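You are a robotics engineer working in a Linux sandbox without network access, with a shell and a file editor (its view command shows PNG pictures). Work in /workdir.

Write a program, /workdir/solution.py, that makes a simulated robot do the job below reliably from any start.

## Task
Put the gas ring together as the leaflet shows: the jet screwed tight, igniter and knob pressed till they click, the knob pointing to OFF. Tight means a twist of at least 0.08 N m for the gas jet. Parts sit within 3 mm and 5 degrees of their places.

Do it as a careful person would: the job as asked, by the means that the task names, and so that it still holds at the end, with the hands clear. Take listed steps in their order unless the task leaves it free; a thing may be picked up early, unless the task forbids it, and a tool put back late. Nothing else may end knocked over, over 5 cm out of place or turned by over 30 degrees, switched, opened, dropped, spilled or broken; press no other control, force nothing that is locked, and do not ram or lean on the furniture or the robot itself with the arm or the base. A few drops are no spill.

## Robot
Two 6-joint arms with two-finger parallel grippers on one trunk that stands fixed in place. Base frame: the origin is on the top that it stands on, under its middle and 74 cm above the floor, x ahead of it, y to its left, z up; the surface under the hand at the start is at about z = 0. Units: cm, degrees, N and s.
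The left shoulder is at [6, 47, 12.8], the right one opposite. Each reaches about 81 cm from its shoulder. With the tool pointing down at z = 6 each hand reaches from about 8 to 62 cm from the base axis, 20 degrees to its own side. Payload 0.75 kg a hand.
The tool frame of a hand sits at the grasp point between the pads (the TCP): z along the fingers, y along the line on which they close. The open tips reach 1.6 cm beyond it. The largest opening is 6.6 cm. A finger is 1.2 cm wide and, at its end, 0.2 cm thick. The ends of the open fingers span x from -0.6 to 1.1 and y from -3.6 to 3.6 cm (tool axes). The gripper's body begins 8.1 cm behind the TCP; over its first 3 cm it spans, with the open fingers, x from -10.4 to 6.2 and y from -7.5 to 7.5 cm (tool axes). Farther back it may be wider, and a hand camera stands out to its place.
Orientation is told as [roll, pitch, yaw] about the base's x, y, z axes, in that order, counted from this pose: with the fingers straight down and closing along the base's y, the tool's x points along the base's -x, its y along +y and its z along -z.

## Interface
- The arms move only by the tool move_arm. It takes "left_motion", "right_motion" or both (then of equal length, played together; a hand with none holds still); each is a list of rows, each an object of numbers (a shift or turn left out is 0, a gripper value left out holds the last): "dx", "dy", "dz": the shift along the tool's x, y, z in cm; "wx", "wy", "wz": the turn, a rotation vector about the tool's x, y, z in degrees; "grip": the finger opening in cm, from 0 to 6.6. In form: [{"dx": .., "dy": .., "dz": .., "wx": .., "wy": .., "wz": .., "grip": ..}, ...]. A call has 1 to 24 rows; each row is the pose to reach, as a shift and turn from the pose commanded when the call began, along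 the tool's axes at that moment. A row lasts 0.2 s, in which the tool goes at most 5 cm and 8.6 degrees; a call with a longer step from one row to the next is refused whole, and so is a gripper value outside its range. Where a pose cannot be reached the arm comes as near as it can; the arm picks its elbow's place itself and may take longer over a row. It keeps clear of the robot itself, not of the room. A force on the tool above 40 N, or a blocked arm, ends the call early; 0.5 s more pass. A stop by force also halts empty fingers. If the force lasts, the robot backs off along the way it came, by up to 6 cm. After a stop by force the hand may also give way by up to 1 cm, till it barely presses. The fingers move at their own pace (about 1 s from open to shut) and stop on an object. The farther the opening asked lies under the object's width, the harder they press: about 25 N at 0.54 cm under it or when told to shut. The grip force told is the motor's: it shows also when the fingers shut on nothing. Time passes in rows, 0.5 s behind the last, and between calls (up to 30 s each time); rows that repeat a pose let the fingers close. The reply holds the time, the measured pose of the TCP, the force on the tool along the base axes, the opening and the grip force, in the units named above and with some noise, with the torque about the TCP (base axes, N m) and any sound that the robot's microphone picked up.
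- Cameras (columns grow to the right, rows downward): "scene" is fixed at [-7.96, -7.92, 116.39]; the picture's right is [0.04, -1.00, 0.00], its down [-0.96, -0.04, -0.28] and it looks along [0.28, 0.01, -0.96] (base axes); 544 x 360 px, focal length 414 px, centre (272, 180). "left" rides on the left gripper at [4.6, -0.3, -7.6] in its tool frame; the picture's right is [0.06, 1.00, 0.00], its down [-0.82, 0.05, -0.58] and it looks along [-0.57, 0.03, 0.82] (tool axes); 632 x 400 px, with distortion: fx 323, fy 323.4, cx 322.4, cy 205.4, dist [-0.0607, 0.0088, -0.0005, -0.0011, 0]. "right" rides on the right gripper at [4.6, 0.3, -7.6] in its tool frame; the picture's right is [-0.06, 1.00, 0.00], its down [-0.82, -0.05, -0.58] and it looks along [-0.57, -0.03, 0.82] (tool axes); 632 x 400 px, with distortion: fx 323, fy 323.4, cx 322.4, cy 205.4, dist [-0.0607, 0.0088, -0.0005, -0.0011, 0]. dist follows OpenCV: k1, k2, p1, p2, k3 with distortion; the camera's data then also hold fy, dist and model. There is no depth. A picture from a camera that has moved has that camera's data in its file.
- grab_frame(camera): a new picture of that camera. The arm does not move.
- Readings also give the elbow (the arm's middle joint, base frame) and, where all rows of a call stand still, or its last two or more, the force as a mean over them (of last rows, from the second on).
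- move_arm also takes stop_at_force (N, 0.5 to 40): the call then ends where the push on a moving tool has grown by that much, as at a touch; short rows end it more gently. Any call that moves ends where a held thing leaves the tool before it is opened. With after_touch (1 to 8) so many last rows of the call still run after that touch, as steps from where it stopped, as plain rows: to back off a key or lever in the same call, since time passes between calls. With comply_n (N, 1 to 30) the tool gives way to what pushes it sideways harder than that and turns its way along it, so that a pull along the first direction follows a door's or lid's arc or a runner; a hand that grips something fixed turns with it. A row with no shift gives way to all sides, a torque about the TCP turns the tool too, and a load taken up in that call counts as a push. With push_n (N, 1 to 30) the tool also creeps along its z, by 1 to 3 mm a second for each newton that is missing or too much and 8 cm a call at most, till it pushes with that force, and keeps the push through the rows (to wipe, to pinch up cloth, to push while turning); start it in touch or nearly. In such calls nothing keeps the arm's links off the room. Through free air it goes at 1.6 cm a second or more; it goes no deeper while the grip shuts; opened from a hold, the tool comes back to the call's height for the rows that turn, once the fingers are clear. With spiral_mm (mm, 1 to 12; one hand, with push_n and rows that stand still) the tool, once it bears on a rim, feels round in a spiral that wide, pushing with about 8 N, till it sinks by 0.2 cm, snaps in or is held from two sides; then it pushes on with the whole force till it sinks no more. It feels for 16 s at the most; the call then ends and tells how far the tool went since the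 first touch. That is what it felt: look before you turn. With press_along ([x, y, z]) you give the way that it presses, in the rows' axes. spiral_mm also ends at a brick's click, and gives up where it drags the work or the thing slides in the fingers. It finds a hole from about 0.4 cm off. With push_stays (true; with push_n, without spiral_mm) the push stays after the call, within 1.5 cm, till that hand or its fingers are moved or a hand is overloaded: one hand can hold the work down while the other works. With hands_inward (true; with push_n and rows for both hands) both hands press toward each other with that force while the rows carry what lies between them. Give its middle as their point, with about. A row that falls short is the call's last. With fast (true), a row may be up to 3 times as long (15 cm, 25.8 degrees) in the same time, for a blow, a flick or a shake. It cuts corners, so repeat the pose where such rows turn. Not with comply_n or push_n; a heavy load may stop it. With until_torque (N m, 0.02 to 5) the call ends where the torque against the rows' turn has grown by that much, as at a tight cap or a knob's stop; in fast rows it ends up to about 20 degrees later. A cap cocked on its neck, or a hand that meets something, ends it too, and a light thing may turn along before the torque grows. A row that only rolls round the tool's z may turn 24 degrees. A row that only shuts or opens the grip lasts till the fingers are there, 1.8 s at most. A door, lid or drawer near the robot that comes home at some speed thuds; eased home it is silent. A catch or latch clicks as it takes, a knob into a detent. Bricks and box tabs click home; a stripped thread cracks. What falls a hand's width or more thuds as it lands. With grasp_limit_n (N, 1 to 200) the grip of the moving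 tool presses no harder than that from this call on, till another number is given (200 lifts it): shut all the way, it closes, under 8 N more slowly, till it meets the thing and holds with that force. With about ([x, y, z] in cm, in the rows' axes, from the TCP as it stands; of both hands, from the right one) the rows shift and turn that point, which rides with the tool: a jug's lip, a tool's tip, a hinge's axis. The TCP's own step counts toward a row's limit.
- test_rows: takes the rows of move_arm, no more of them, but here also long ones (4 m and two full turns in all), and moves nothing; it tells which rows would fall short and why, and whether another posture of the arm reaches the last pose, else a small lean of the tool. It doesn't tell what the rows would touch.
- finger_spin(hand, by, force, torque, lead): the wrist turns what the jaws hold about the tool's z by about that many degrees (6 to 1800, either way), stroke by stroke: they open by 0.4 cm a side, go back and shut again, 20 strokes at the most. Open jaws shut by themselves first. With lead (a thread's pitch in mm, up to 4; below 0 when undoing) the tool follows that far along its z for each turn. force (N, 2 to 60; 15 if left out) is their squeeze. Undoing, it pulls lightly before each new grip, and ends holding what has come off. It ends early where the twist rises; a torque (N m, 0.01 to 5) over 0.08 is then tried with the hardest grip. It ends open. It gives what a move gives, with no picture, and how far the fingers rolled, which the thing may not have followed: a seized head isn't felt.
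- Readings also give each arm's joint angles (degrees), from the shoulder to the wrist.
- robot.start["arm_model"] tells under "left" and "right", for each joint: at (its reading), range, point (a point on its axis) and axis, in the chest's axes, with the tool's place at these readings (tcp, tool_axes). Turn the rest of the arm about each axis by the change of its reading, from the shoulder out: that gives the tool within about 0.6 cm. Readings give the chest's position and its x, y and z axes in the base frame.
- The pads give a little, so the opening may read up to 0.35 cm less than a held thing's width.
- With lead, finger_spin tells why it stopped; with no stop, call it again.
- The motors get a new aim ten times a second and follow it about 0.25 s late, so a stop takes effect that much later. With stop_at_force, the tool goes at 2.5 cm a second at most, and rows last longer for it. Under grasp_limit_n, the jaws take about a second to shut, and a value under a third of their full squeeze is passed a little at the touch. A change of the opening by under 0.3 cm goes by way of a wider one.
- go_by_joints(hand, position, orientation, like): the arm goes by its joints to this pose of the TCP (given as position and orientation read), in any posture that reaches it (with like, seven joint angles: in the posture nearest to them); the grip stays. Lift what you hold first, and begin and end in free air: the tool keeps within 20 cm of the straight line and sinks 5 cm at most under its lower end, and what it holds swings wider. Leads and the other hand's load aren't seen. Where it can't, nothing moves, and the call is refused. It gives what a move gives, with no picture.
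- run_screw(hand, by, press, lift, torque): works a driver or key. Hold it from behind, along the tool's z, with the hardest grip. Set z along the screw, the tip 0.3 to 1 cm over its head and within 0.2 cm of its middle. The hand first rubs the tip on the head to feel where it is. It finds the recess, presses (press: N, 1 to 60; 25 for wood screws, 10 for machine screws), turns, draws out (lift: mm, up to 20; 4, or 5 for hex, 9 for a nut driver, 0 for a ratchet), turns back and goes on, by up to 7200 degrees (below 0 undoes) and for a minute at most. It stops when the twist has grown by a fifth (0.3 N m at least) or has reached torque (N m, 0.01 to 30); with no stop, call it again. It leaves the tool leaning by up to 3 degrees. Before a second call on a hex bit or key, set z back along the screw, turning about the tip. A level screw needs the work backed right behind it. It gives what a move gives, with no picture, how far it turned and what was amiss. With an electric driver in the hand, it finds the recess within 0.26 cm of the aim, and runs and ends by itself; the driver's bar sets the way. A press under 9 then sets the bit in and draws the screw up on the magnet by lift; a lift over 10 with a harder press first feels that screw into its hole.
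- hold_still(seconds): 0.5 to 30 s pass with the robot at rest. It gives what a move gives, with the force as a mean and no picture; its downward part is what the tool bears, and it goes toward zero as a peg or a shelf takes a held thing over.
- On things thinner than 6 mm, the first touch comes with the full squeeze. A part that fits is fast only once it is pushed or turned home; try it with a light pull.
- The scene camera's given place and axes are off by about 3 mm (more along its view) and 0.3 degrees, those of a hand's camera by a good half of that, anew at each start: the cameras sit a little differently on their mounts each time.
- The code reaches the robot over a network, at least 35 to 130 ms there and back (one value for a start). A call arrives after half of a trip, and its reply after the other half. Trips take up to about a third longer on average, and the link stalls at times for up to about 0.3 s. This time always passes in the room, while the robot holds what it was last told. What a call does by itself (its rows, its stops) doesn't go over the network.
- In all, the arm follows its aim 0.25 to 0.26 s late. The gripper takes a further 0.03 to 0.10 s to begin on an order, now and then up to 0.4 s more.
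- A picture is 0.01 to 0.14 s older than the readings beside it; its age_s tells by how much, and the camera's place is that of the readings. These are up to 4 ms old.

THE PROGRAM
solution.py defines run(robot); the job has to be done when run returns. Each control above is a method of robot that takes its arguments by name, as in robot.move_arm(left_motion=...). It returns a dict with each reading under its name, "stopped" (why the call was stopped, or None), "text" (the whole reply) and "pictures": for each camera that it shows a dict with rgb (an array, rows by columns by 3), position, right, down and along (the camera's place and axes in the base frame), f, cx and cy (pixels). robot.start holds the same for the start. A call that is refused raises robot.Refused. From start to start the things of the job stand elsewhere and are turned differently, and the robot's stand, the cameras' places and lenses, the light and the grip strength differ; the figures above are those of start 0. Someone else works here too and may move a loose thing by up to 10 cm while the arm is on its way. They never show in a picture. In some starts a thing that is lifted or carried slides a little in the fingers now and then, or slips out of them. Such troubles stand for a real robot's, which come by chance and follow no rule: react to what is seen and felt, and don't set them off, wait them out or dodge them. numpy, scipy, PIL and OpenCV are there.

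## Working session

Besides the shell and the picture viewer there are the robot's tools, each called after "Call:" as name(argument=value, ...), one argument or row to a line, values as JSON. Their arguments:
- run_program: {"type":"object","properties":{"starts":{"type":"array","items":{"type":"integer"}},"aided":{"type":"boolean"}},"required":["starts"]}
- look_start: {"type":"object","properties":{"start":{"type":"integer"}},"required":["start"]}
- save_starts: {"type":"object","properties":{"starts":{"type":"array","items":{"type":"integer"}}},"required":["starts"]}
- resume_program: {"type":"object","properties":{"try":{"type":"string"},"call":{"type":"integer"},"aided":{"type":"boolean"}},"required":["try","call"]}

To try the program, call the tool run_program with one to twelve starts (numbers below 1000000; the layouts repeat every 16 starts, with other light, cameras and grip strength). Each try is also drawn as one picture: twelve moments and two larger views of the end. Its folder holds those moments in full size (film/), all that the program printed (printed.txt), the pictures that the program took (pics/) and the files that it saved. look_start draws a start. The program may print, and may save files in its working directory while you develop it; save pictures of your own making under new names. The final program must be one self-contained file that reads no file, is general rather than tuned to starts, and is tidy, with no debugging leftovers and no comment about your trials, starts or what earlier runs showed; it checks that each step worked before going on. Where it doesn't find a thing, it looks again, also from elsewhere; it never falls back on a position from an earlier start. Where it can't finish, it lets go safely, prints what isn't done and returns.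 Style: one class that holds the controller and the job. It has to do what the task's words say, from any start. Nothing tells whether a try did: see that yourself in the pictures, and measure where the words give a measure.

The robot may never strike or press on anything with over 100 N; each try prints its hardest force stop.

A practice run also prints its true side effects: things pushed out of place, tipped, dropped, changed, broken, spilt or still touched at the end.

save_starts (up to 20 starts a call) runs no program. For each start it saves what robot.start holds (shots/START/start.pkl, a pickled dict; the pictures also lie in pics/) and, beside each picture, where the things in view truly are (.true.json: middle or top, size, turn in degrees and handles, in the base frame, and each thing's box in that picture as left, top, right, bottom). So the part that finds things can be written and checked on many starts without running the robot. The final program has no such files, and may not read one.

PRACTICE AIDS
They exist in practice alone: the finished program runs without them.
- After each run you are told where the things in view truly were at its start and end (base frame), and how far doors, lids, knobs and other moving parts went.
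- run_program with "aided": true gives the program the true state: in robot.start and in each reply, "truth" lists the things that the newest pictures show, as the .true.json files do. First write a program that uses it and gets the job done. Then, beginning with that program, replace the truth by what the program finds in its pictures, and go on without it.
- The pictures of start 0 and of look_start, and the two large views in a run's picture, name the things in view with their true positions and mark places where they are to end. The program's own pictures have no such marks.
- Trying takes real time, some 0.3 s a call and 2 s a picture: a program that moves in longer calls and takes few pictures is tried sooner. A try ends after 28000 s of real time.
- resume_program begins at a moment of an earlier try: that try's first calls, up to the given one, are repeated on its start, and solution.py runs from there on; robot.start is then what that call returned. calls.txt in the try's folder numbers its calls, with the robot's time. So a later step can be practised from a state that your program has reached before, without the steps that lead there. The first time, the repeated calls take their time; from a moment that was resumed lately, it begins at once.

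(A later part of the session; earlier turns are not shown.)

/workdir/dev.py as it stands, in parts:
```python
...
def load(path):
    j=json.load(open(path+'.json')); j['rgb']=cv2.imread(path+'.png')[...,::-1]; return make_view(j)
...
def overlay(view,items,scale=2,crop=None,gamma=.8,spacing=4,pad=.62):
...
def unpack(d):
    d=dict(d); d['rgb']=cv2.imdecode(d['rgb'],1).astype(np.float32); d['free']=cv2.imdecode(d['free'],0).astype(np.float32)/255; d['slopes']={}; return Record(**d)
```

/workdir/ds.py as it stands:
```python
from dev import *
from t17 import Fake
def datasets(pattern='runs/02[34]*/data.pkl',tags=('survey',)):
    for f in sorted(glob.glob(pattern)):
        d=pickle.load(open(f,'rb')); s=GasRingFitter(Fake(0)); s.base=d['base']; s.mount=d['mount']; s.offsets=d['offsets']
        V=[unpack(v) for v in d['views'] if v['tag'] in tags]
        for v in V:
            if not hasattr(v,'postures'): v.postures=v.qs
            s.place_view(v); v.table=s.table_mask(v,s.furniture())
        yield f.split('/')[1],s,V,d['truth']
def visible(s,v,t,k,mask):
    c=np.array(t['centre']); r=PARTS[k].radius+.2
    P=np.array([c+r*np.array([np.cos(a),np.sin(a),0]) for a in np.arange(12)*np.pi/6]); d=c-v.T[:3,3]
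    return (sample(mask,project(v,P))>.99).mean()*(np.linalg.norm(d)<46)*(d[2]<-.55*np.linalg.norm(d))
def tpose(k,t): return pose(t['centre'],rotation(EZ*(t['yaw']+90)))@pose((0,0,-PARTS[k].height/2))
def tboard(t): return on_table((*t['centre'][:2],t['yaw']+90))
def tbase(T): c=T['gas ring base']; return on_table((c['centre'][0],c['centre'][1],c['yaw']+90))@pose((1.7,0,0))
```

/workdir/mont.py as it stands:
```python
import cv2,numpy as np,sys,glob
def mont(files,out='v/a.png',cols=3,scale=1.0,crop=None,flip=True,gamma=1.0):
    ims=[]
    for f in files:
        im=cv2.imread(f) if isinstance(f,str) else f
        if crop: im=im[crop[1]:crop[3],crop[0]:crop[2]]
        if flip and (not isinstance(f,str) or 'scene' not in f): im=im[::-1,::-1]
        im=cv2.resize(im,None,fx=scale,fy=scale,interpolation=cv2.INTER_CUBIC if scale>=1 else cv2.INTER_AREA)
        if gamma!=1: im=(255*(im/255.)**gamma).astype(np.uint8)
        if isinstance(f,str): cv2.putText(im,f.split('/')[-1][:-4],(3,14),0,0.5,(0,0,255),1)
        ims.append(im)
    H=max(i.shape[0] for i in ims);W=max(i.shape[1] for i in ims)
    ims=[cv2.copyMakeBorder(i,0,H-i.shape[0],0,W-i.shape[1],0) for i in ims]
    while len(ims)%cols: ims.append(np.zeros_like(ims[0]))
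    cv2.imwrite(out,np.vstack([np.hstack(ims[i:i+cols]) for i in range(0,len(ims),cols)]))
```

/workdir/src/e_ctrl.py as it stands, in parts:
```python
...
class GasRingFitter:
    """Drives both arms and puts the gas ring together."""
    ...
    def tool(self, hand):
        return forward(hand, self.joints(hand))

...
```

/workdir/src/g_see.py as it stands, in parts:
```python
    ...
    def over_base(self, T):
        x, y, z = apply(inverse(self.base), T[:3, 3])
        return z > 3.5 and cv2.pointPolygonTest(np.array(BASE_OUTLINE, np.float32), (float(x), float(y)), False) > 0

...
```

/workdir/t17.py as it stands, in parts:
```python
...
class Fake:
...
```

```bash
cd /workdir; sed -n 151,235p runs/026_start2/log.txt | cut -c1-200; tail -3 runs/026_start2/log.txt | cut -c1-200; ls -la runs/026*/data.pkl; df -h /workdir | tail -1
```

```text
      SEEN [0.02 -0.12 3.92] y30.2 t0.9 TRUE [0.10 0.00 4.04] y56.0 t0
  load q0.67 s0.90 [-0.00 0.00 -0.00 0.01 -0.08 -0.00] err[-0.32 -0.20 0.02] T0/0 #407 F[3.10 4.40 -1.00] w5.82
     base [0.03 -0.01 0.03 -0.12 -0.11 -0.03]
      SEEN [-0.03 -0.05 2.42] y30.3 t0.1 TRUE [0.00 0.00 2.44] y56.0 t0
  lined up [-0.01 0.03 1.97 -0.15 0.20 -0.13] #414 F[1.90 3.60 -0.80] w5.82
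  lowered 1.67 [0.09 0.21 1.67 0.32 -0.18 0.31] #415 F[2.90 4.40 -0.10] w5.82 TRUE [0.10 0.20 1.74] y56.0 t1
    #416 t=689.8 ['the right tool went since the first touch: [-0.15, -0.22, -1.69]', 'stopped in row 2 (right hand): it sank and bears again, or is held from two sides; the commanded pose is now the 
  SPIRAL [-0.15 -0.22 -1.69 1.75 -1.13 0.24] #416 F[0.00 -0.80 1.10] w5.82 TRUE [0.00 0.00 0.04] y56.0 t0
  load q0.67 s0.86 [0.03 -0.00 -0.03 0.16 2.59 -0.08] err[-0.33 -0.21 -0.01] T0/0 #417 F[0.00 -0.80 1.10] w5.82
     base [-0.05 -0.01 0.05 0.02 0.22 0.01]
      SEEN [-0.01 -0.05 -0.03] y30.6 t0.1 TRUE [0.00 0.00 0.04] y56.0 t0
  press_home True #417 F[0.00 -0.80 1.10] w5.82
     base [0.01 0.00 0.01 -0.08 -0.11 0.01]
INSPECT burner body #421 q0.80 SEEN [-0.00 -0.02 0.01] y30.6 t0.2 TRUE [0.00 0.00 0.04] y56.0 t0 True
CHECKPOINT 421 flame crown t=693 real=963
located flame crown #425 [18.68 -21.25 0.61] err[-0.54 -0.09 -0.10] T12/13
approach flame crown right tilt -15 cost 1.0 pad [0.35 1.05] goal [36.36 3.82 7.43] T0 real=971
  down q0.83 err[-0.59 -0.09 -0.07] T12/13 miss [-0.04 0.01 -0.09 -0.05 -0.07 0.09] #433 F[0.40 1.50 -0.90] w6.58
  load q0.81 s0.90 [-0.01 -0.00 -0.02 -0.03 -0.15 0.01] err[-0.57 -0.10 -0.05] T12/13 #436 F[0.60 -0.40 -3.20] w5.89
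    #437 t=714.8 ['stopped in row 11 (right hand): the held thing left the tool; the commanded pose is now the measured one']
!! TROUBLE in try_part #437 the flame crown slipped out of the fingers
located flame crown #442 [16.93 -26.30 0.29] err[-0.57 -0.00 0.20] T0/0
approach flame crown right tilt -15 cost 1.2 pad [0.35 1.05] goal [36.36 3.82 7.43] T0 real=992
  down q0.78 err[-0.58 -0.07 -0.09] T0/0 miss [-0.00 -0.02 -0.07 -0.17 -0.04 0.37] #450 F[-0.80 1.10 -0.60] w6.58
  load q0.78 s0.88 [0.01 -0.00 -0.00 0.12 -0.31 -0.06] err[-0.54 -0.11 -0.00] T1/0 #453 F[0.10 0.30 -3.10] w5.93
  load q0.77 s0.90 [0.02 -0.00 -0.01 -0.12 0.15 0.05] err[-0.35 -0.15 0.05] T0/0 #456 F[-0.30 0.70 0.30] w5.93
     base [0.02 0.01 0.02 -0.06 -0.11 0.01]
      SEEN [0.04 -0.00 3.02] y45.1 t0.3 TRUE [0.10 0.00 2.96] y266.0 t0
  load q0.78 s0.89 [0.00 -0.00 -0.02 0.01 0.25 -0.00] err[-0.29 -0.25 0.02] T0/0 #463 F[0.50 1.30 -1.90] w5.93
     base [-0.01 -0.02 0.04 -0.05 -0.11 0.01]
      SEEN [-0.04 0.00 1.11] y45.1 t0.4 TRUE [-0.10 0.10 1.16] y266.0 t0
  lined up [0.05 0.09 1.00 -0.38 -0.28 -0.05] #471 F[-1.10 -2.70 -1.10] w5.87
  lowered 0.13 [0.08 0.15 0.13 0.48 -0.26 0.01] #474 F[0.90 3.00 -0.80] w5.90 TRUE [0.00 0.20 0.16] y269.0 t3
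  load q0.56 s0.69 [0.02 0.00 0.02 0.55 3.46 -0.29] err[-0.30 -0.25 -0.04] T3/3 #475 F[0.90 3.00 -0.80] w5.90
     base [-0.01 0.09 0.01 0.11 0.06 -0.27]
      SEEN [0.07 0.05 0.13] y45.4 t3.1 TRUE [0.00 0.20 0.16] y269.0 t3
  press_home True #475 F[0.90 3.00 -0.80] w5.90
     base [0.04 -0.08 0.03 -0.09 -0.13 0.26]
INSPECT flame crown #479 q0.74 SEEN [0.03 0.03 0.01] y45.5 t0.1 TRUE [0.00 0.10 0.06] y269.0 t0 True
CHECKPOINT 479 burner cover t=757 real=1048
located burner cover #483 [21.27 -40.90 -0.04] err[-0.73 -0.09 -0.04] T1/0
approach burner cover right tilt 15 cost 1.7 pad [0.35 1.05] goal [36.38 3.82 8.05] T0 real=1056
  down q0.79 err[-0.71 -0.12 -0.01] T0/0 miss [-0.05 -0.04 -0.02 0.01 0.35 0.23] #491 F[1.00 0.70 0.60] w6.61
  load q0.94 s1.00 [0.03 -0.00 0.01 0.09 -0.10 0.05] err[-0.76 -0.06 0.03] T0/0 #494 F[-0.40 1.70 -4.40] w5.91
  load q0.37 s0.43 [-0.02 -0.01 0.00 0.06 -3.76 0.05] err[-0.39 -0.19 0.05] T4/0 #497 F[0.90 2.00 -1.00] w5.91
     base [-0.06 0.10 -0.04 -0.24 -0.33 0.45]
      SEEN [0.16 -0.19 2.85] y-150.5 t3.7 TRUE [0.10 0.00 2.65] y196.0 t0
  load q0.56 s0.59 [0.14 0.02 0.07 1.09 -16.41 1.00] err[-0.29 -0.01 -0.01] T16/4 #505 F[2.30 3.40 -1.50] w5.91
     base [0.05 -0.04 -0.01 -0.22 -0.08 0.01]
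      SEEN [0.05 0.10 1.25] y-151.8 t16.4 TRUE [0.00 0.10 1.25] y196.0 t4
  lined up [0.04 0.01 0.97 0.12 0.46 0.11] #510 F[0.80 -0.60 1.30] w5.91
  lowered 0.71 [0.08 0.08 0.72 0.46 -0.14 -0.04] #511 F[-0.70 0.30 3.00] w5.91 TRUE [0.00 0.10 0.65] y198.0 t13
    #512 t=804.8 ['the right tool went since the first touch: [-0.1, -0.25, -0.53]', 'stopped in row 2 (right hand): it sank and bears again, or is held from two sides; the commanded pose is now the m
  SPIRAL [-0.10 -0.23 -0.55 0.09 0.24 -0.10] #512 F[1.00 -0.30 0.10] w5.91 TRUE [-0.10 -0.20 0.15] y197.0 t2
  load q0.45 s0.52 [-0.26 -0.01 -0.10 0.07 10.94 0.06] err[-0.37 -0.25 -0.07] T11/2 #513 F[1.00 -0.30 0.10] w5.91
     base [0.01 -0.06 0.01 -0.07 -0.23 -0.41]
      SEEN [-0.06 -0.35 0.08] y-150.0 t11.3 TRUE [-0.10 -0.20 0.15] y197.0 t2
  press_home False #513 F[1.00 -0.30 0.10] w5.91
  load q0.49 s0.57 [0.00 0.00 -0.00 0.04 0.66 0.03] err[-0.34 -0.33 -0.01] T11/2 #516 F[1.50 1.70 -0.70] w5.91
     base [0.05 -0.00 0.03 -0.20 -0.10 0.21]
      SEEN [-0.21 -0.57 0.41] y-150.1 t10.8 TRUE [-0.20 -0.30 0.45] y197.0 t2
  load q0.59 s0.69 [-0.01 0.00 -0.01 0.02 0.72 0.01] err[-0.34 -0.31 0.04] T1/10 #518 F[-2.60 -4.60 -3.00] w5.91
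     base [-0.04 -0.03 0.01 -0.29 0.06 0.13]
      SEEN [0.11 -0.04 1.47] y-150.2 t0.9 TRUE [0.10 0.20 1.45] y197.0 t10
  lined up [0.02 0.02 0.80 0.00 0.20 -0.09] #521 F[-1.10 -2.50 -2.40] w5.91
  lowered 0.25 [0.04 0.38 0.26 1.17 -0.44 -0.20] #523 F[1.00 1.80 1.80] w5.91 TRUE [0.00 0.60 0.25] y197.0 t9
  load q0.55 s0.65 [-0.00 0.00 -0.02 0.09 2.37 0.05] err[-0.33 -0.29 0.03] T3/9 #524 F[1.00 1.80 1.80] w5.91
     base [0.01 0.09 0.00 -0.75 -0.13 0.55]
      SEEN [0.07 0.17 0.29] y-150.8 t4.0 TRUE [0.00 0.60 0.25] y197.0 t9
  press_home True #524 F[1.00 1.80 1.80] w5.91
     base [0.06 -0.09 0.07 -0.70 -0.49 -0.23]
INSPECT burner cover #528 q0.34 SEEN [0.06 0.16 0.31] y-150.7 t3.1 TRUE [0.00 -0.10 0.05] y196.0 t0 False
!! TROUBLE in try_part #528 the burner cover does not show where it was put
  examine failed burner cover #532 2 [36.39 4.25 8.36] err[-0.32 0.31 0.26] T3/0
  search burner cover #532-594 False 
  search burner cover #594-666 False 
  search burner cover #666-722 False 
  search burner cover #722-794 False 
  search burner cover #794-849 False 
  search burner cover #849-918 False 
!! TROUBLE in try_part #918 the burner cover was not found
  examine failed burner cover #922 2 [36.39 4.25 8.36] err[-0.32 0.31 0.26] T3/0
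  search burner cover #922-989 False 
  search burner cover #989-1048 False 
  search burner cover #1048-1119 False 
  examine failed burner cover #4231 2 [23.12 -61.65 -0.02] err[-13.58 -65.54 -8.12] T1/0
!! TROUBLE in try_part #4231 the burner cover was not found
END t=7963 real=9793 calls 4232 ['gas jet', 'drip bowl', 'igniter', 'burner body', 'flame crown']
-rw-r--r-- 1 agent agent 476320718 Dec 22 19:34 runs/026_start2/data.pkl
-rw-r--r-- 1 agent agent 331223304 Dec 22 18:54 runs/026_start9/data.pkl
/dev/vda        252G  3.3G   78G   5% /
```

```bash
cd /workdir; head -230 runs/026_start9/log.txt | grep -v "^     base \[" | cut -c1-170 | head -190
```

```text
calib [-0.30 -0.30 0.00 0.00 0.00 -0.06]
survey: wall-base 63.8 boards 2 missing []
    pan support [43.26 25.82 1.06] err[-0.34 -0.38 -0.10] T0/0 y-0
    drip bowl [44.66 -46.54 0.89] err[-0.45 -0.33 -0.20] T1/0 y1
    flame crown [9.11 -14.67 -0.04] err[-0.49 -0.09 -0.13] T1/0
    burner cover [20.37 -41.18 0.54] err[-0.10 -0.30 0.33] T6/5
    burner body [25.03 -27.19 0.88] err[-0.54 -0.12 -0.15] T8/0
    control knob [25.26 34.47 1.06] err[-0.33 -0.35 0.01] T1/0 y0
    gas jet [20.09 16.57 0.93] err[-0.36 -0.22 -0.14] T7/0
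    igniter [21.83 38.68 -0.05] err[-0.55 -0.03 -0.07] T1/0
CHECKPOINT 76 gas jet t=141 real=184
!! TROUBLE in try_part #76 no free way for the left arm
!! TROUBLE in try_part #77 no free way for the left arm
!! TROUBLE in try_part #78 no free way for the left arm
located gas jet #83 [20.19 16.31 1.00] err[-0.30 -0.37 -0.07] T1/0
approach gas jet left tilt -20 cost 3.1 pad [0.35 1.05] goal [36.40 -6.30 5.62] T0 real=224
  down q0.81 err[-0.32 -0.36 0.04] T0/0 miss [-0.04 -0.04 -0.10 0.29 0.19 -0.09] #92 F[0.30 -1.10 0.30] w3.40
  load q0.78 s0.98 [0.12 0.01 0.04 0.15 -0.58 -0.09] err[-0.37 -0.43 0.12] T0/0 #95 F[-0.20 -0.70 -1.80] w1.56
  load q0.77 s0.96 [0.01 -0.00 -0.00 -0.07 0.00 0.04] err[-0.23 -0.31 0.04] T0/0 #97 F[-2.00 4.50 -0.70] w1.56
      SEEN [0.05 -0.10 3.15] y-59.8 t0.4 TRUE [0.10 -0.20 3.15] y170.0 t0
  load q0.64 s0.79 [-0.02 0.01 0.01 0.05 1.13 -0.02] err[-0.29 -0.32 0.02] T1/1 #104 F[0.10 -0.80 -1.40] w1.56
      SEEN [0.06 -0.05 1.32] y-60.1 t1.5 TRUE [0.20 -0.10 1.35] y170.0 t1
  lined up [-0.00 0.01 1.05 0.28 -0.20 0.01] #106 F[1.20 -2.40 -1.50] w1.56
  lowered 0.36 [0.01 -0.17 0.36 -0.08 -0.19 -0.04] #107 F[-1.20 1.80 3.70] w1.56 TRUE [0.10 -0.20 0.75] y170.0 t1
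    #108 t=221.0 ['the left tool went since the first touch: [-0.08, 0.22, -0.35]', 'stopped in row 2 (left hand): it sank and bears again, or is held from two sides; the
  SPIRAL [-0.10 0.23 -0.35 -0.99 -0.26 0.49] #108 F[-1.30 2.00 0.20] w1.58 TRUE [0.00 0.00 0.35] y174.0 t0
  load q0.68 s0.91 [0.04 -0.00 -0.02 0.07 -0.00 -0.05] err[-0.28 -0.30 0.07] T1/0 #109 F[-1.30 2.00 0.20] w1.58
      SEEN [-0.06 0.07 0.37] y-59.5 t1.3 TRUE [0.00 0.00 0.35] y174.0 t0
  press_home True #109 F[-1.30 2.00 0.20] w1.58
INSPECT gas jet #113 q0.71 SEEN [-0.01 0.00 0.41] y-59.5 t1.6 TRUE [0.00 0.00 0.35] y174.0 t0 True
approach gas jet right tilt 0 cost 0.0 pad [0.   1.05] goal [36.45 -6.29 6.00] T0 real=278
  down q0.67 err[-0.26 -0.32 -0.01] T0/0 miss [0.12 0.03 -0.16 0.17 -0.26 -0.03] #125 F[0.00 1.70 -1.40] w3.41
    #126 t=298.7 ['fingers rolled: 521.0', 'strokes: 5']
    #127 t=367.6 ['fingers rolled: 618.0', 'strokes: 6']
    #128 t=384.9 ['fingers rolled: 35.0', 'strokes: 2', 'stopped: the twist at the wrist rose to the torque asked for']
    #129 t=436.5 ['fingers rolled: 8.0', 'strokes: 1', 'stopped: the grip shut on nothing']
INSPECT gas jet #132 q0.76 SEEN [-0.00 0.01 -0.09] y-0.0 t0.9 TRUE [0.00 0.00 0.05] y172.0 t0 True
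INSPECT gas jet #137 q0.65 SEEN [-0.00 -0.00 0.04] y0.8 t1.1 TRUE [0.00 0.00 0.05] y172.0 t0 True
located gas jet #137 [36.36 -6.47 5.66] err[-0.23 -0.37 -0.01] T1/0
approach gas jet right tilt 0 cost 0.1 pad [0.   1.05] goal [36.37 -6.47 5.66] T0 real=482
  down q0.69 err[-0.22 -0.33 -0.07] T0/0 miss [-0.11 -0.00 -0.03 0.30 0.34 -0.10] #146 F[0.50 1.10 -0.80] w3.35
    #147 t=493.6 ['fingers rolled: 32.0', 'strokes: 2', 'stopped: the twist at the wrist rose to the torque asked for']
    #148 t=513.9 ['fingers rolled: 200.0', 'strokes: 3']
    #149 t=556.2 ['fingers rolled: 248.0', 'strokes: 5', 'stopped: the twist at the wrist rose to the torque asked for']
    #150 t=627.6 ['fingers rolled: 192.0', 'strokes: 5', 'stopped: the twist at the wrist rose to the torque asked for']
INSPECT gas jet #153 q0.79 SEEN [0.00 0.02 -0.07] y-0.0 t0.7 TRUE [0.00 0.00 0.05] y171.0 t0 True
CHECKPOINT 153 drip bowl t=630 real=656
located drip bowl #157 [44.62 -46.53 0.97] err[-0.47 -0.33 -0.12] T1/0 y0
approach drip bowl right tilt 0 cost 0.2 pad [0.35 1.05] goal [36.24 -6.70 4.57] T0 real=662
  down q0.60 err[-0.55 -0.34 -0.19] T1/0 y-1 miss [0.02 0.07 -0.00 -0.47 -0.26 0.10] #163 F[2.00 0.00 0.40] w5.57
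  load q0.56 s0.82 [0.04 -0.03 -0.00 -0.70 -0.22 0.01] err[-0.63 -0.46 -0.10] T0/0 y-1 #166 F[0.40 -0.20 -3.60] w3.91
  load q0.54 s0.94 [-0.04 0.03 0.00 0.23 0.13 0.01] err[-0.27 -0.36 -0.08] T0/0 y-1 #168 F[-3.10 -3.10 -2.00] w3.91
      SEEN [-0.05 0.02 3.79] y0.0 t0.4 TRUE [-0.10 0.10 3.81] y1.0 t0
  load q0.53 s0.94 [-0.01 0.00 0.00 0.05 0.06 -0.00] err[-0.26 -0.42 -0.08] T0/1 y-1 #175 F[3.00 4.30 -2.00] w3.91
      SEEN [0.01 0.03 2.03] y0.1 t0.3 TRUE [0.00 0.20 2.12] y1.0 t1
  lined up [-0.03 -0.03 1.63 -0.04 -0.14 0.08] #179 F[-1.60 -1.00 -1.00] w3.91
  lowered 0.06 [-0.06 0.21 0.05 0.43 -0.09 0.09] #184 F[-0.30 -0.50 7.00] w3.91 TRUE [-0.10 0.30 0.12] y0.0 t1
  load q0.53 s1.00 [0.01 0.00 0.00 0.29 -1.02 0.00] err[-0.22 -0.38 -0.09] T1/1 y-0 #185 F[-0.30 -0.50 7.00] w3.91
      SEEN [-0.08 0.26 -0.02] y0.1 t1.7 TRUE [-0.10 0.30 0.12] y0.0 t1
  press_home True #185 F[-0.30 -0.50 7.00] w3.91
INSPECT drip bowl #189 q0.57 SEEN [-0.01 0.10 -0.08] y-0.7 t0.9 TRUE [0.00 0.20 0.12] y0.0 t0 True
CHECKPOINT 189 igniter t=666 real=710
located igniter #194 [21.97 38.36 0.00] err[-0.45 -0.35 -0.02] T1/0
approach igniter left tilt 20 cost 1.1 pad [0.35 1.05] goal [32.51 -6.70 4.66] T0 real=723
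  down q0.77 err[-0.40 -0.32 0.02] T2/0 miss [0.08 0.02 0.07 -1.38 -0.81 -0.13] #203 F[1.10 -1.00 -0.80] w2.74
  load q0.64 s0.83 [0.06 -0.01 -0.01 -0.00 -2.38 0.01] err[-0.36 -0.40 -0.02] T4/1 #206 F[0.10 0.10 -1.20] w0.87
  load q0.56 s0.70 [-0.01 0.01 -0.02 0.28 0.63 0.19] err[-0.33 -0.27 0.04] T1/4 #209 F[0.00 -0.60 2.00] w0.87
      SEEN [0.18 0.20 3.18] y180.0 t1.1 TRUE [0.39 0.20 3.16] y-17.0 t4
  load q0.54 s0.73 [-0.03 -0.01 -0.00 0.39 -0.96 0.27] err[-0.30 -0.21 0.07] T1/4 #212 F[0.50 -0.40 0.50] w0.87
      SEEN [0.05 0.09 1.17] y180.0 t0.8 TRUE [0.19 0.00 1.16] y-16.0 t4
  lined up [-0.05 0.05 0.99 -0.04 0.58 0.01] #220 F[-0.70 0.90 -0.30] w0.87
    #222 t=710.9 ['heard: snap']
  lowered -0.09 [-0.17 0.16 -0.09 -0.05 0.01 -0.06] #222 F[0.30 0.40 6.90] w0.87 TRUE [-0.01 0.10 0.06] y-16.0 t3
  press_home True #222 F[0.30 0.40 6.90] w0.87
INSPECT igniter #226 q0.60 SEEN [-0.04 0.03 0.00] y180.0 t1.1 TRUE [-0.01 0.10 0.06] y-16.0 t0 True
CHECKPOINT 226 burner body t=714 real=777
located burner body #232 [24.96 -27.19 0.92] err[-0.46 -0.30 -0.09] T0/0
approach burner body right tilt 0 cost 0.0 pad [0.35 1.05] goal [36.28 -6.69 4.57] T0 real=795
  down q0.65 err[-0.44 -0.28 -0.07] T0/0 miss [0.05 0.03 -0.11 0.16 -0.01 -0.02] #241 F[0.30 0.30 1.00] w6.58
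  load q0.62 s0.83 [-0.03 -0.00 0.08 -0.18 -0.78 -0.01] err[-0.42 -0.23 -0.09] T1/0 #244 F[0.80 -0.50 -2.60] w5.89
  load q0.65 s0.87 [0.03 -0.01 -0.02 0.03 -0.53 0.00] err[-0.27 -0.33 -0.10] T1/1 #246 F[-2.40 -4.40 -1.80] w5.89
      SEEN [-0.22 0.09 3.90] y-15.1 t0.9 TRUE [-0.20 0.10 4.04] y94.0 t1
  load q0.60 s0.88 [0.01 0.00 -0.02 -0.10 0.80 -0.00] err[-0.29 -0.29 -0.06] T1/1 #252 F[1.80 3.10 -1.70] w5.89
      SEEN [-0.08 0.09 2.32] y-15.1 t0.4 TRUE [0.00 0.10 2.44] y94.0 t1
  lined up [0.01 -0.00 1.78 -0.60 0.62 0.27] #254 F[-2.30 -2.80 -0.80] w5.89
  lowered 0.41 [0.07 -0.00 0.41 0.15 -0.07 0.05] #258 F[0.90 2.60 0.50] w5.89 TRUE [0.10 0.10 0.54] y94.0 t1
    #259 t=772.7 ['the right tool went since the first touch: [0.08, 0.06, -0.17]']
  SPIRAL [0.05 0.05 -0.60 1.82 -1.65 -1.09] #259 F[8.90 13.70 3.20] w5.82 TRUE [0.00 0.00 0.04] y98.0 t1
  load q0.63 s0.78 [0.34 0.02 -0.23 -0.27 1.62 0.01] err[-0.33 -0.36 0.01] T1/1 #260 F[8.90 13.70 3.20] w5.82
      SEEN [-0.06 -0.08 0.07] y-16.0 t1.2 TRUE [0.00 0.00 0.04] y98.0 t1
  press_home True #260 F[8.90 13.70 3.20] w5.82
INSPECT burner body #264 q0.74 SEEN [-0.02 -0.03 -0.01] y-16.0 t0.1 TRUE [0.00 0.00 0.04] y99.0 t0 True
CHECKPOINT 264 flame crown t=776 real=913
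located flame crown #268 [9.21 -14.78 0.01] err[-0.38 -0.18 -0.08] T1/0
approach flame crown right tilt 0 cost 0.5 pad [0.35 1.05] goal [36.23 -6.70 7.43] T0 real=920
  down q0.79 err[-0.38 -0.18 -0.07] T1/0 miss [-0.06 -0.02 -0.06 -0.09 0.17 -0.02] #275 F[-0.80 0.90 0.00] w6.60
  load q0.76 s0.89 [0.03 -0.01 0.04 -0.31 -0.81 0.00] err[-0.29 -0.20 -0.08] T0/0 #278 F[-0.90 -0.30 -2.30] w5.89
  load q0.77 s0.92 [0.02 -0.00 -0.03 -0.18 0.43 -0.00] err[-0.24 -0.37 0.03] T1/0 #280 F[-2.30 -2.70 -1.00] w5.89
      SEEN [0.12 -0.04 3.09] y-30.1 t0.4 TRUE [0.10 0.00 3.06] y219.0 t0
  load q0.70 s0.86 [-0.01 -0.00 -0.00 -0.05 -0.28 -0.00] err[-0.24 -0.35 0.02] T0/0 #290 F[-0.40 -1.50 -2.90] w5.89
      SEEN [-0.13 -0.09 1.10] y-30.2 t0.1 TRUE [-0.10 0.00 1.06] y219.0 t0
  lined up [-0.03 -0.09 0.64 -0.18 -0.07 -0.16] #298 F[2.20 2.10 -1.70] w5.89
  lowered -0.00 [0.04 0.12 -0.00 -0.11 -0.12 0.18] #300 F[0.00 -2.00 9.30] w5.89 TRUE [0.10 0.20 0.06] y219.0 t1
  load q0.57 s0.68 [-0.01 0.00 0.00 0.07 0.30 -0.00] err[-0.30 -0.38 -0.04] T0/1 #301 F[0.00 -2.00 9.30] w5.89
      SEEN [0.02 0.12 -0.00] y-29.8 t0.4 TRUE [0.10 0.20 0.06] y219.0 t1
  press_home True #301 F[0.00 -2.00 9.30] w5.89
INSPECT flame crown #305 q0.72 SEEN [0.02 0.04 0.02] y-29.9 t0.2 TRUE [0.00 0.10 0.06] y219.0 t0 True
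CHECKPOINT 305 burner cover t=815 real=975
located burner cover #309 [20.02 -41.09 0.21] err[-0.44 -0.21 0.01] T5/5
approach burner cover right tilt 15 cost 1.0 pad [0.35 1.05] goal [36.24 -6.72 8.05] T0 real=983
  down q0.73 err[-0.50 -0.20 -0.02] T5/5 miss [0.03 0.04 -0.06 0.45 -0.41 -0.06] #315 F[0.30 0.50 2.60] w6.60
  load q0.93 s0.99 [0.02 -0.00 0.00 0.20 0.03 0.09] err[-0.59 -0.23 -0.02] T5/5 #318 F[0.20 -0.10 -3.70] w5.91
  load q0.36 s0.41 [-0.01 0.00 0.00 0.14 -0.77 0.08] err[-0.26 -0.36 0.05] T1/1 #320 F[-2.60 -3.70 -2.90] w5.91
      SEEN [-0.19 0.05 2.91] y-44.7 t1.0 TRUE [-0.20 0.10 2.85] y53.0 t1
  load q0.31 s0.36 [0.00 -0.00 -0.01 0.09 0.75 0.05] err[-0.32 -0.36 0.04] T1/0 #323 F[-1.70 -1.10 -0.80] w5.91
      SEEN [0.02 -0.03 1.14] y-45.1 t0.7 TRUE [0.10 0.00 1.05] y52.0 t0
  lined up [0.04 -0.00 1.00 0.01 0.70 -0.15] #324 F[-1.10 -1.80 -1.90] w5.91
  lowered 0.30 [0.02 -0.04 0.30 0.11 -0.13 0.20] #327 F[3.20 1.00 5.80] w5.91 TRUE [0.10 0.00 0.25] y53.0 t0
    #328 t=861.9 ['the right tool went since the first touch: [-0.23, 0.21, -0.04]']
  SPIRAL [-0.23 0.22 -0.04 0.29 -1.30 -2.43] #328 F[2.60 -1.20 1.50] w5.89 TRUE [-0.10 0.20 0.15] y50.0 t2
  load q0.31 s0.37 [0.07 -0.00 -0.20 0.01 -11.76 0.01] err[-0.31 -0.30 0.29] T13/2 #329 F[2.60 -1.20 1.50] w5.89
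      SEEN [-0.20 0.23 0.42] y-48.0 t12.8 TRUE [-0.10 0.20 0.15] y50.0 t2
  press_home False #329 F[2.60 -1.20 1.50] w5.89
  load q0.61 s0.70 [0.08 0.00 0.25 0.78 -8.10 0.79] err[-0.47 -0.27 0.04] T20/1 #332 F[-0.80 -1.30 -2.00] w5.89
      SEEN [-1.37 0.52 1.14] y-47.3 t20.7 TRUE [-1.10 0.50 1.15] y52.0 t1
  load q0.30 s0.36 [0.00 0.02 -0.00 -0.07 6.42 -0.04] err[-0.35 -0.28 0.12] T7/20 #335 F[-4.30 -3.10 -2.50] w5.89
      SEEN [0.17 0.20 1.39] y-44.5 t7.1 TRUE [0.20 0.00 1.35] y53.0 t20
  lined up [0.04 0.03 0.83 -0.07 -0.04 -0.04] #339 F[4.60 3.50 -1.10] w5.89
  lowered 0.33 [-0.05 0.17 0.33 0.55 0.00 -0.07] #341 F[1.60 -0.50 10.00] w5.89 TRUE [0.10 -0.10 0.35] y52.0 t6
    #342 t=889.7 ['the right tool went since the first touch: [0.14, 0.29, -0.07]']
  SPIRAL [0.16 0.26 -0.10 -1.14 0.59 -3.06] #342 F[-9.90 -13.70 4.90] w5.89 TRUE [0.20 0.20 0.25] y49.0 t1
  load q0.21 s0.32 [0.00 0.00 0.00 0.00 0.00 0.00] err[-0.43 -0.19 0.05] T0/1 #343 F[-9.90 -13.70 4.90] w5.89
!! TROUBLE in try_part #343 the burner cover does not show between the fingers
  load q0.95 s1.00 [-0.18 -0.02 -0.08 0.04 0.25 0.02] err[-0.53 -0.21 0.00] T5/4 #347 F[1.40 0.10 0.00] w5.91
  lowered 0.22 [-0.10 -0.02 0.22 0.14 0.15 0.03] #352 F[-4.20 -2.10 34.20] w5.90 TRUE [-16.20 -34.50 -7.85] y101.0 t5
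located burner cover #359 [19.87 -41.12 0.18] err[-0.49 -0.23 -0.02] T5/5
approach burner cover right tilt 10 cost 2.5 pad [0.35 1.05] goal [36.19 -6.85 8.05] T0 real=1221
  down q0.69 err[-0.50 -0.29 0.01] T5/5 miss [-0.04 0.01 -0.02 0.03 0.48 0.17] #366 F[0.30 0.70 0.20] w6.59
  load q0.95 s1.00 [0.00 -0.00 0.04 -0.02 0.13 0.00] err[-0.53 -0.23 0.00] T5/5 #369 F[-0.20 -0.20 -3.60] w5.89
  load q0.39 s0.45 [-0.01 -0.00 0.00 0.03 -1.05 0.01] err[-0.26 -0.34 -0.01] T1/0 #371 F[-3.30 -3.70 -2.20] w5.89
      SEEN [-0.07 -0.23 2.89] y-15.4 t1.0 TRUE [-0.10 -0.20 2.85] y82.0 t0
  load q0.36 s0.41 [0.01 0.00 -0.01 0.07 1.23 0.02] err[-0.23 -0.39 0.06] T1/1 #376 F[3.30 2.70 -2.10] w5.89
      SEEN [0.01 0.05 1.07] y-14.9 t1.3 TRUE [0.00 0.10 1.05] y83.0 t1
  lined up [-0.01 0.04 1.07 0.48 1.23 0.09] #376 F[3.30 2.70 -2.10] w5.89
  lowered 0.22 [0.05 0.03 0.22 0.14 -0.36 -0.19] #379 F[4.10 3.50 3.30] w5.89 TRUE [0.10 0.10 0.15] y83.0 t1
  load q0.37 s0.46 [0.03 -0.00 -0.01 0.37 4.42 0.06] err[-0.33 -0.38 0.12] T4/1 #380 F[4.10 3.50 3.30] w5.89
      SEEN [0.03 0.04 0.24] y-15.2 t4.0 TRUE [0.10 0.10 0.15] y83.0 t1
  press_home True #380 F[4.10 3.50 3.30] w5.89
INSPECT burner cover #384 q0.29 SEEN [0.07 0.06 0.26] y-15.2 t4.1 TRUE [0.10 0.10 0.05] y82.0 t0 False
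!! TROUBLE in try_part #384 the burner cover does not show where it was put
  examine failed burner cover #388 2 [36.25 -6.66 8.31] err[-0.30 -0.37 0.21] T4/0
  search burner cover #388-446 [51.34 -71.97 -0.08] err[14.67 -65.66 -8.19] T6/0
  examine failed burner cover #451 2 [51.34 -71.97 -0.08] err[14.67 -65.66 -8.19] T6/0
  search burner cover #451-507 False 
  search burner cover #507-569 False 
  search burner cover #569-618 False 
  search burner cover #618-675 False 
  search burner cover #675-737 False 
!! TROUBLE in try_part #737 the burner cover was not found
  examine failed burner cover #742 2 [51.34 -71.97 -0.08] err[14.67 -65.66 -8.19] T6/0
  search burner cover #742-807 False 
  search burner cover #807-864 False 
  search burner cover #864-926 False 
  search burner cover #926-988 [37.49 -71.94 0.02] err[0.94 -65.62 -8.09] T4/0
  examine failed burner cover #993 2 [37.49 -71.94 0.02] err[0.94 -65.62 -8.09] T4/0
  search burner cover #993-1053 False 
  search burner cover #1053-1120 [33.72 -72.06 0.01] err[-2.86 -65.69 -8.09] T7/0
  examine failed burner cover #1124 2 [33.72 -72.06 0.01] err[-2.86 -65.69 -8.09] T7/0
!! TROUBLE in try_part #1124 the burner cover was not found
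  examine failed burner cover #1128 2 [33.72 -72.06 0.01] err[-2.86 -65.69 -8.09] T7/0
  search burner cover #1128-1193 False 
  search burner cover #1193-1256 False 
  search burner cover #1256-1315 False 
  search burner cover #1315-1377 [25.83 -71.45 -0.05] err[-10.74 -65.14 -8.15] T3/0
  examine failed burner cover #1382 2 [25.83 -71.45 -0.05] err[-10.74 -65.14 -8.15] T3/0
  search burner cover #1382-1445 False 
  search burner cover #1445-1504 False 
!! TROUBLE in try_part #1504 the burner cover was not found
  examine failed burner cover #1508 2 [25.83 -71.45 -0.05] err[-10.74 -65.14 -8.15] T3/0
!! TROUBLE in try_part #1531 no free way for the left arm
  examine failed burner cover #1537 2 [25.83 -71.45 -0.05] err[-10.74 -65.14 -8.15] T3/0
  search burner cover #1537-1591 [37.24 -71.37 0.05] err[0.67 -65.08 -8.05] T3/0
  examine failed burner cover #1597 2 [37.24 -71.37 0.05] err[0.67 -65.08 -8.05] T3/0
  search burner cover #1597-1664 False 
  search burner cover #1664-1722 [38.43 -71.83 -0.06] err[1.83 -65.51 -8.16] T2/0
  examine failed burner cover #1726 2 [38.43 -71.83 -0.06] err[1.83 -65.51 -8.16] T2/0
  search burner cover #1726-1783 False 
  search burner cover #1783-1843 [37.76 -71.78 -0.03] err[1.17 -65.46 -8.13] T2/0
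  examine failed burner cover #1848 2 [37.76 -71.78 -0.03] err[1.17 -65.46 -8.13] T2/0
  search burner cover #1848-1901 False 
```

```bash
cd /workdir; python - <<'E'
import pickle
from dev import *
for st,last in ((2,533),(9,390)):
    f=f'runs/026_start{st}/data.pkl'; d=pickle.load(open(f,'rb')); d['views']=[v for v in d['views'] if v['call']<=last]; pickle.dump(d,open(f,'wb')); print(len(d['views']))
E
du -sh runs/026*/pics; for d in runs/026*; do ls $d/pics | awk -F_ '$1+0>300' | sed "s|^|$d/pics/|" | xargs rm -f; done
cat > rv.py <<'E'
from dev import *
from t17 import Fake
from ds import tpose,tbase
_D={}
def data(run):
    if run not in _D: _D[run]=pickle.load(open(glob.glob(f'/workdir/runs/{run}/data.pkl')[0],'rb'))
    return _D[run]
def at(run,call):
    """controller and view as they were at that call"""
    d=data(run); p=next(v for v in d['views'] if v['call']==call); s=GasRingFitter(Fake(0)); s.mount=d['mount']; s.offsets=d['offsets']
    v=unpack(p); st=pickle.loads(v.state); s.base=st['base']; s.places=st['places']; s.fitted=st['fitted']; s.boards=st['boards']
    s.load={h:l and Record(name=l[0],in_tool=l[1],hold=Record(pad=l[2],width=l[3])) for h,l in st['load'].items()}
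    s.joints=lambda h: v.postures[h]
    return s,v
def things(s,v):
    out=[(BASE,s.base)]+[(PARTS[k].solids,T) for k,T in s.places.items() if s.over_base(T)]
    l=s.load[v.hand]
    return out+([(PARTS[l.name].solids,v.tool@l.in_tool)] if l else [])
def raw(v,gamma=.7): return (255*(v.rgb[...,::-1]/255)**gamma).astype(np.uint8)
def sheet(ims,out,cols=2):
    while len(ims)%cols: ims.append(np.zeros_like(ims[0]))
    cv2.imwrite(out,np.vstack([np.hstack(ims[i:i+cols]) for i in range(0,len(ims),cols)]))
E
python - <<'E'
from rv import *
ims=[]
for c in (136,162,165,306):
    s,v=at('026_start2',c); l=s.load[v.hand]; ims.append(overlay(v,[(PARTS[l.name].solids,v.tool@l.in_tool)]+([(BASE,s.base)] if c in (162,306) else []),scale=1.3,spacing=8))
sheet(ims,'v/a.jpg')
ims=[]
for c in (497,505,513,528):
    s,v=at('026_start2',c); ims.append(cv2.resize(raw(v,.6)[40:360,130:520],None,fx=2,fy=2,interpolation=cv2.INTER_CUBIC))
sheet(ims,'v/b.jpg')
E
```

```text
142
105
455M	runs/026_start2/pics
317M	runs/026_start9/pics
```

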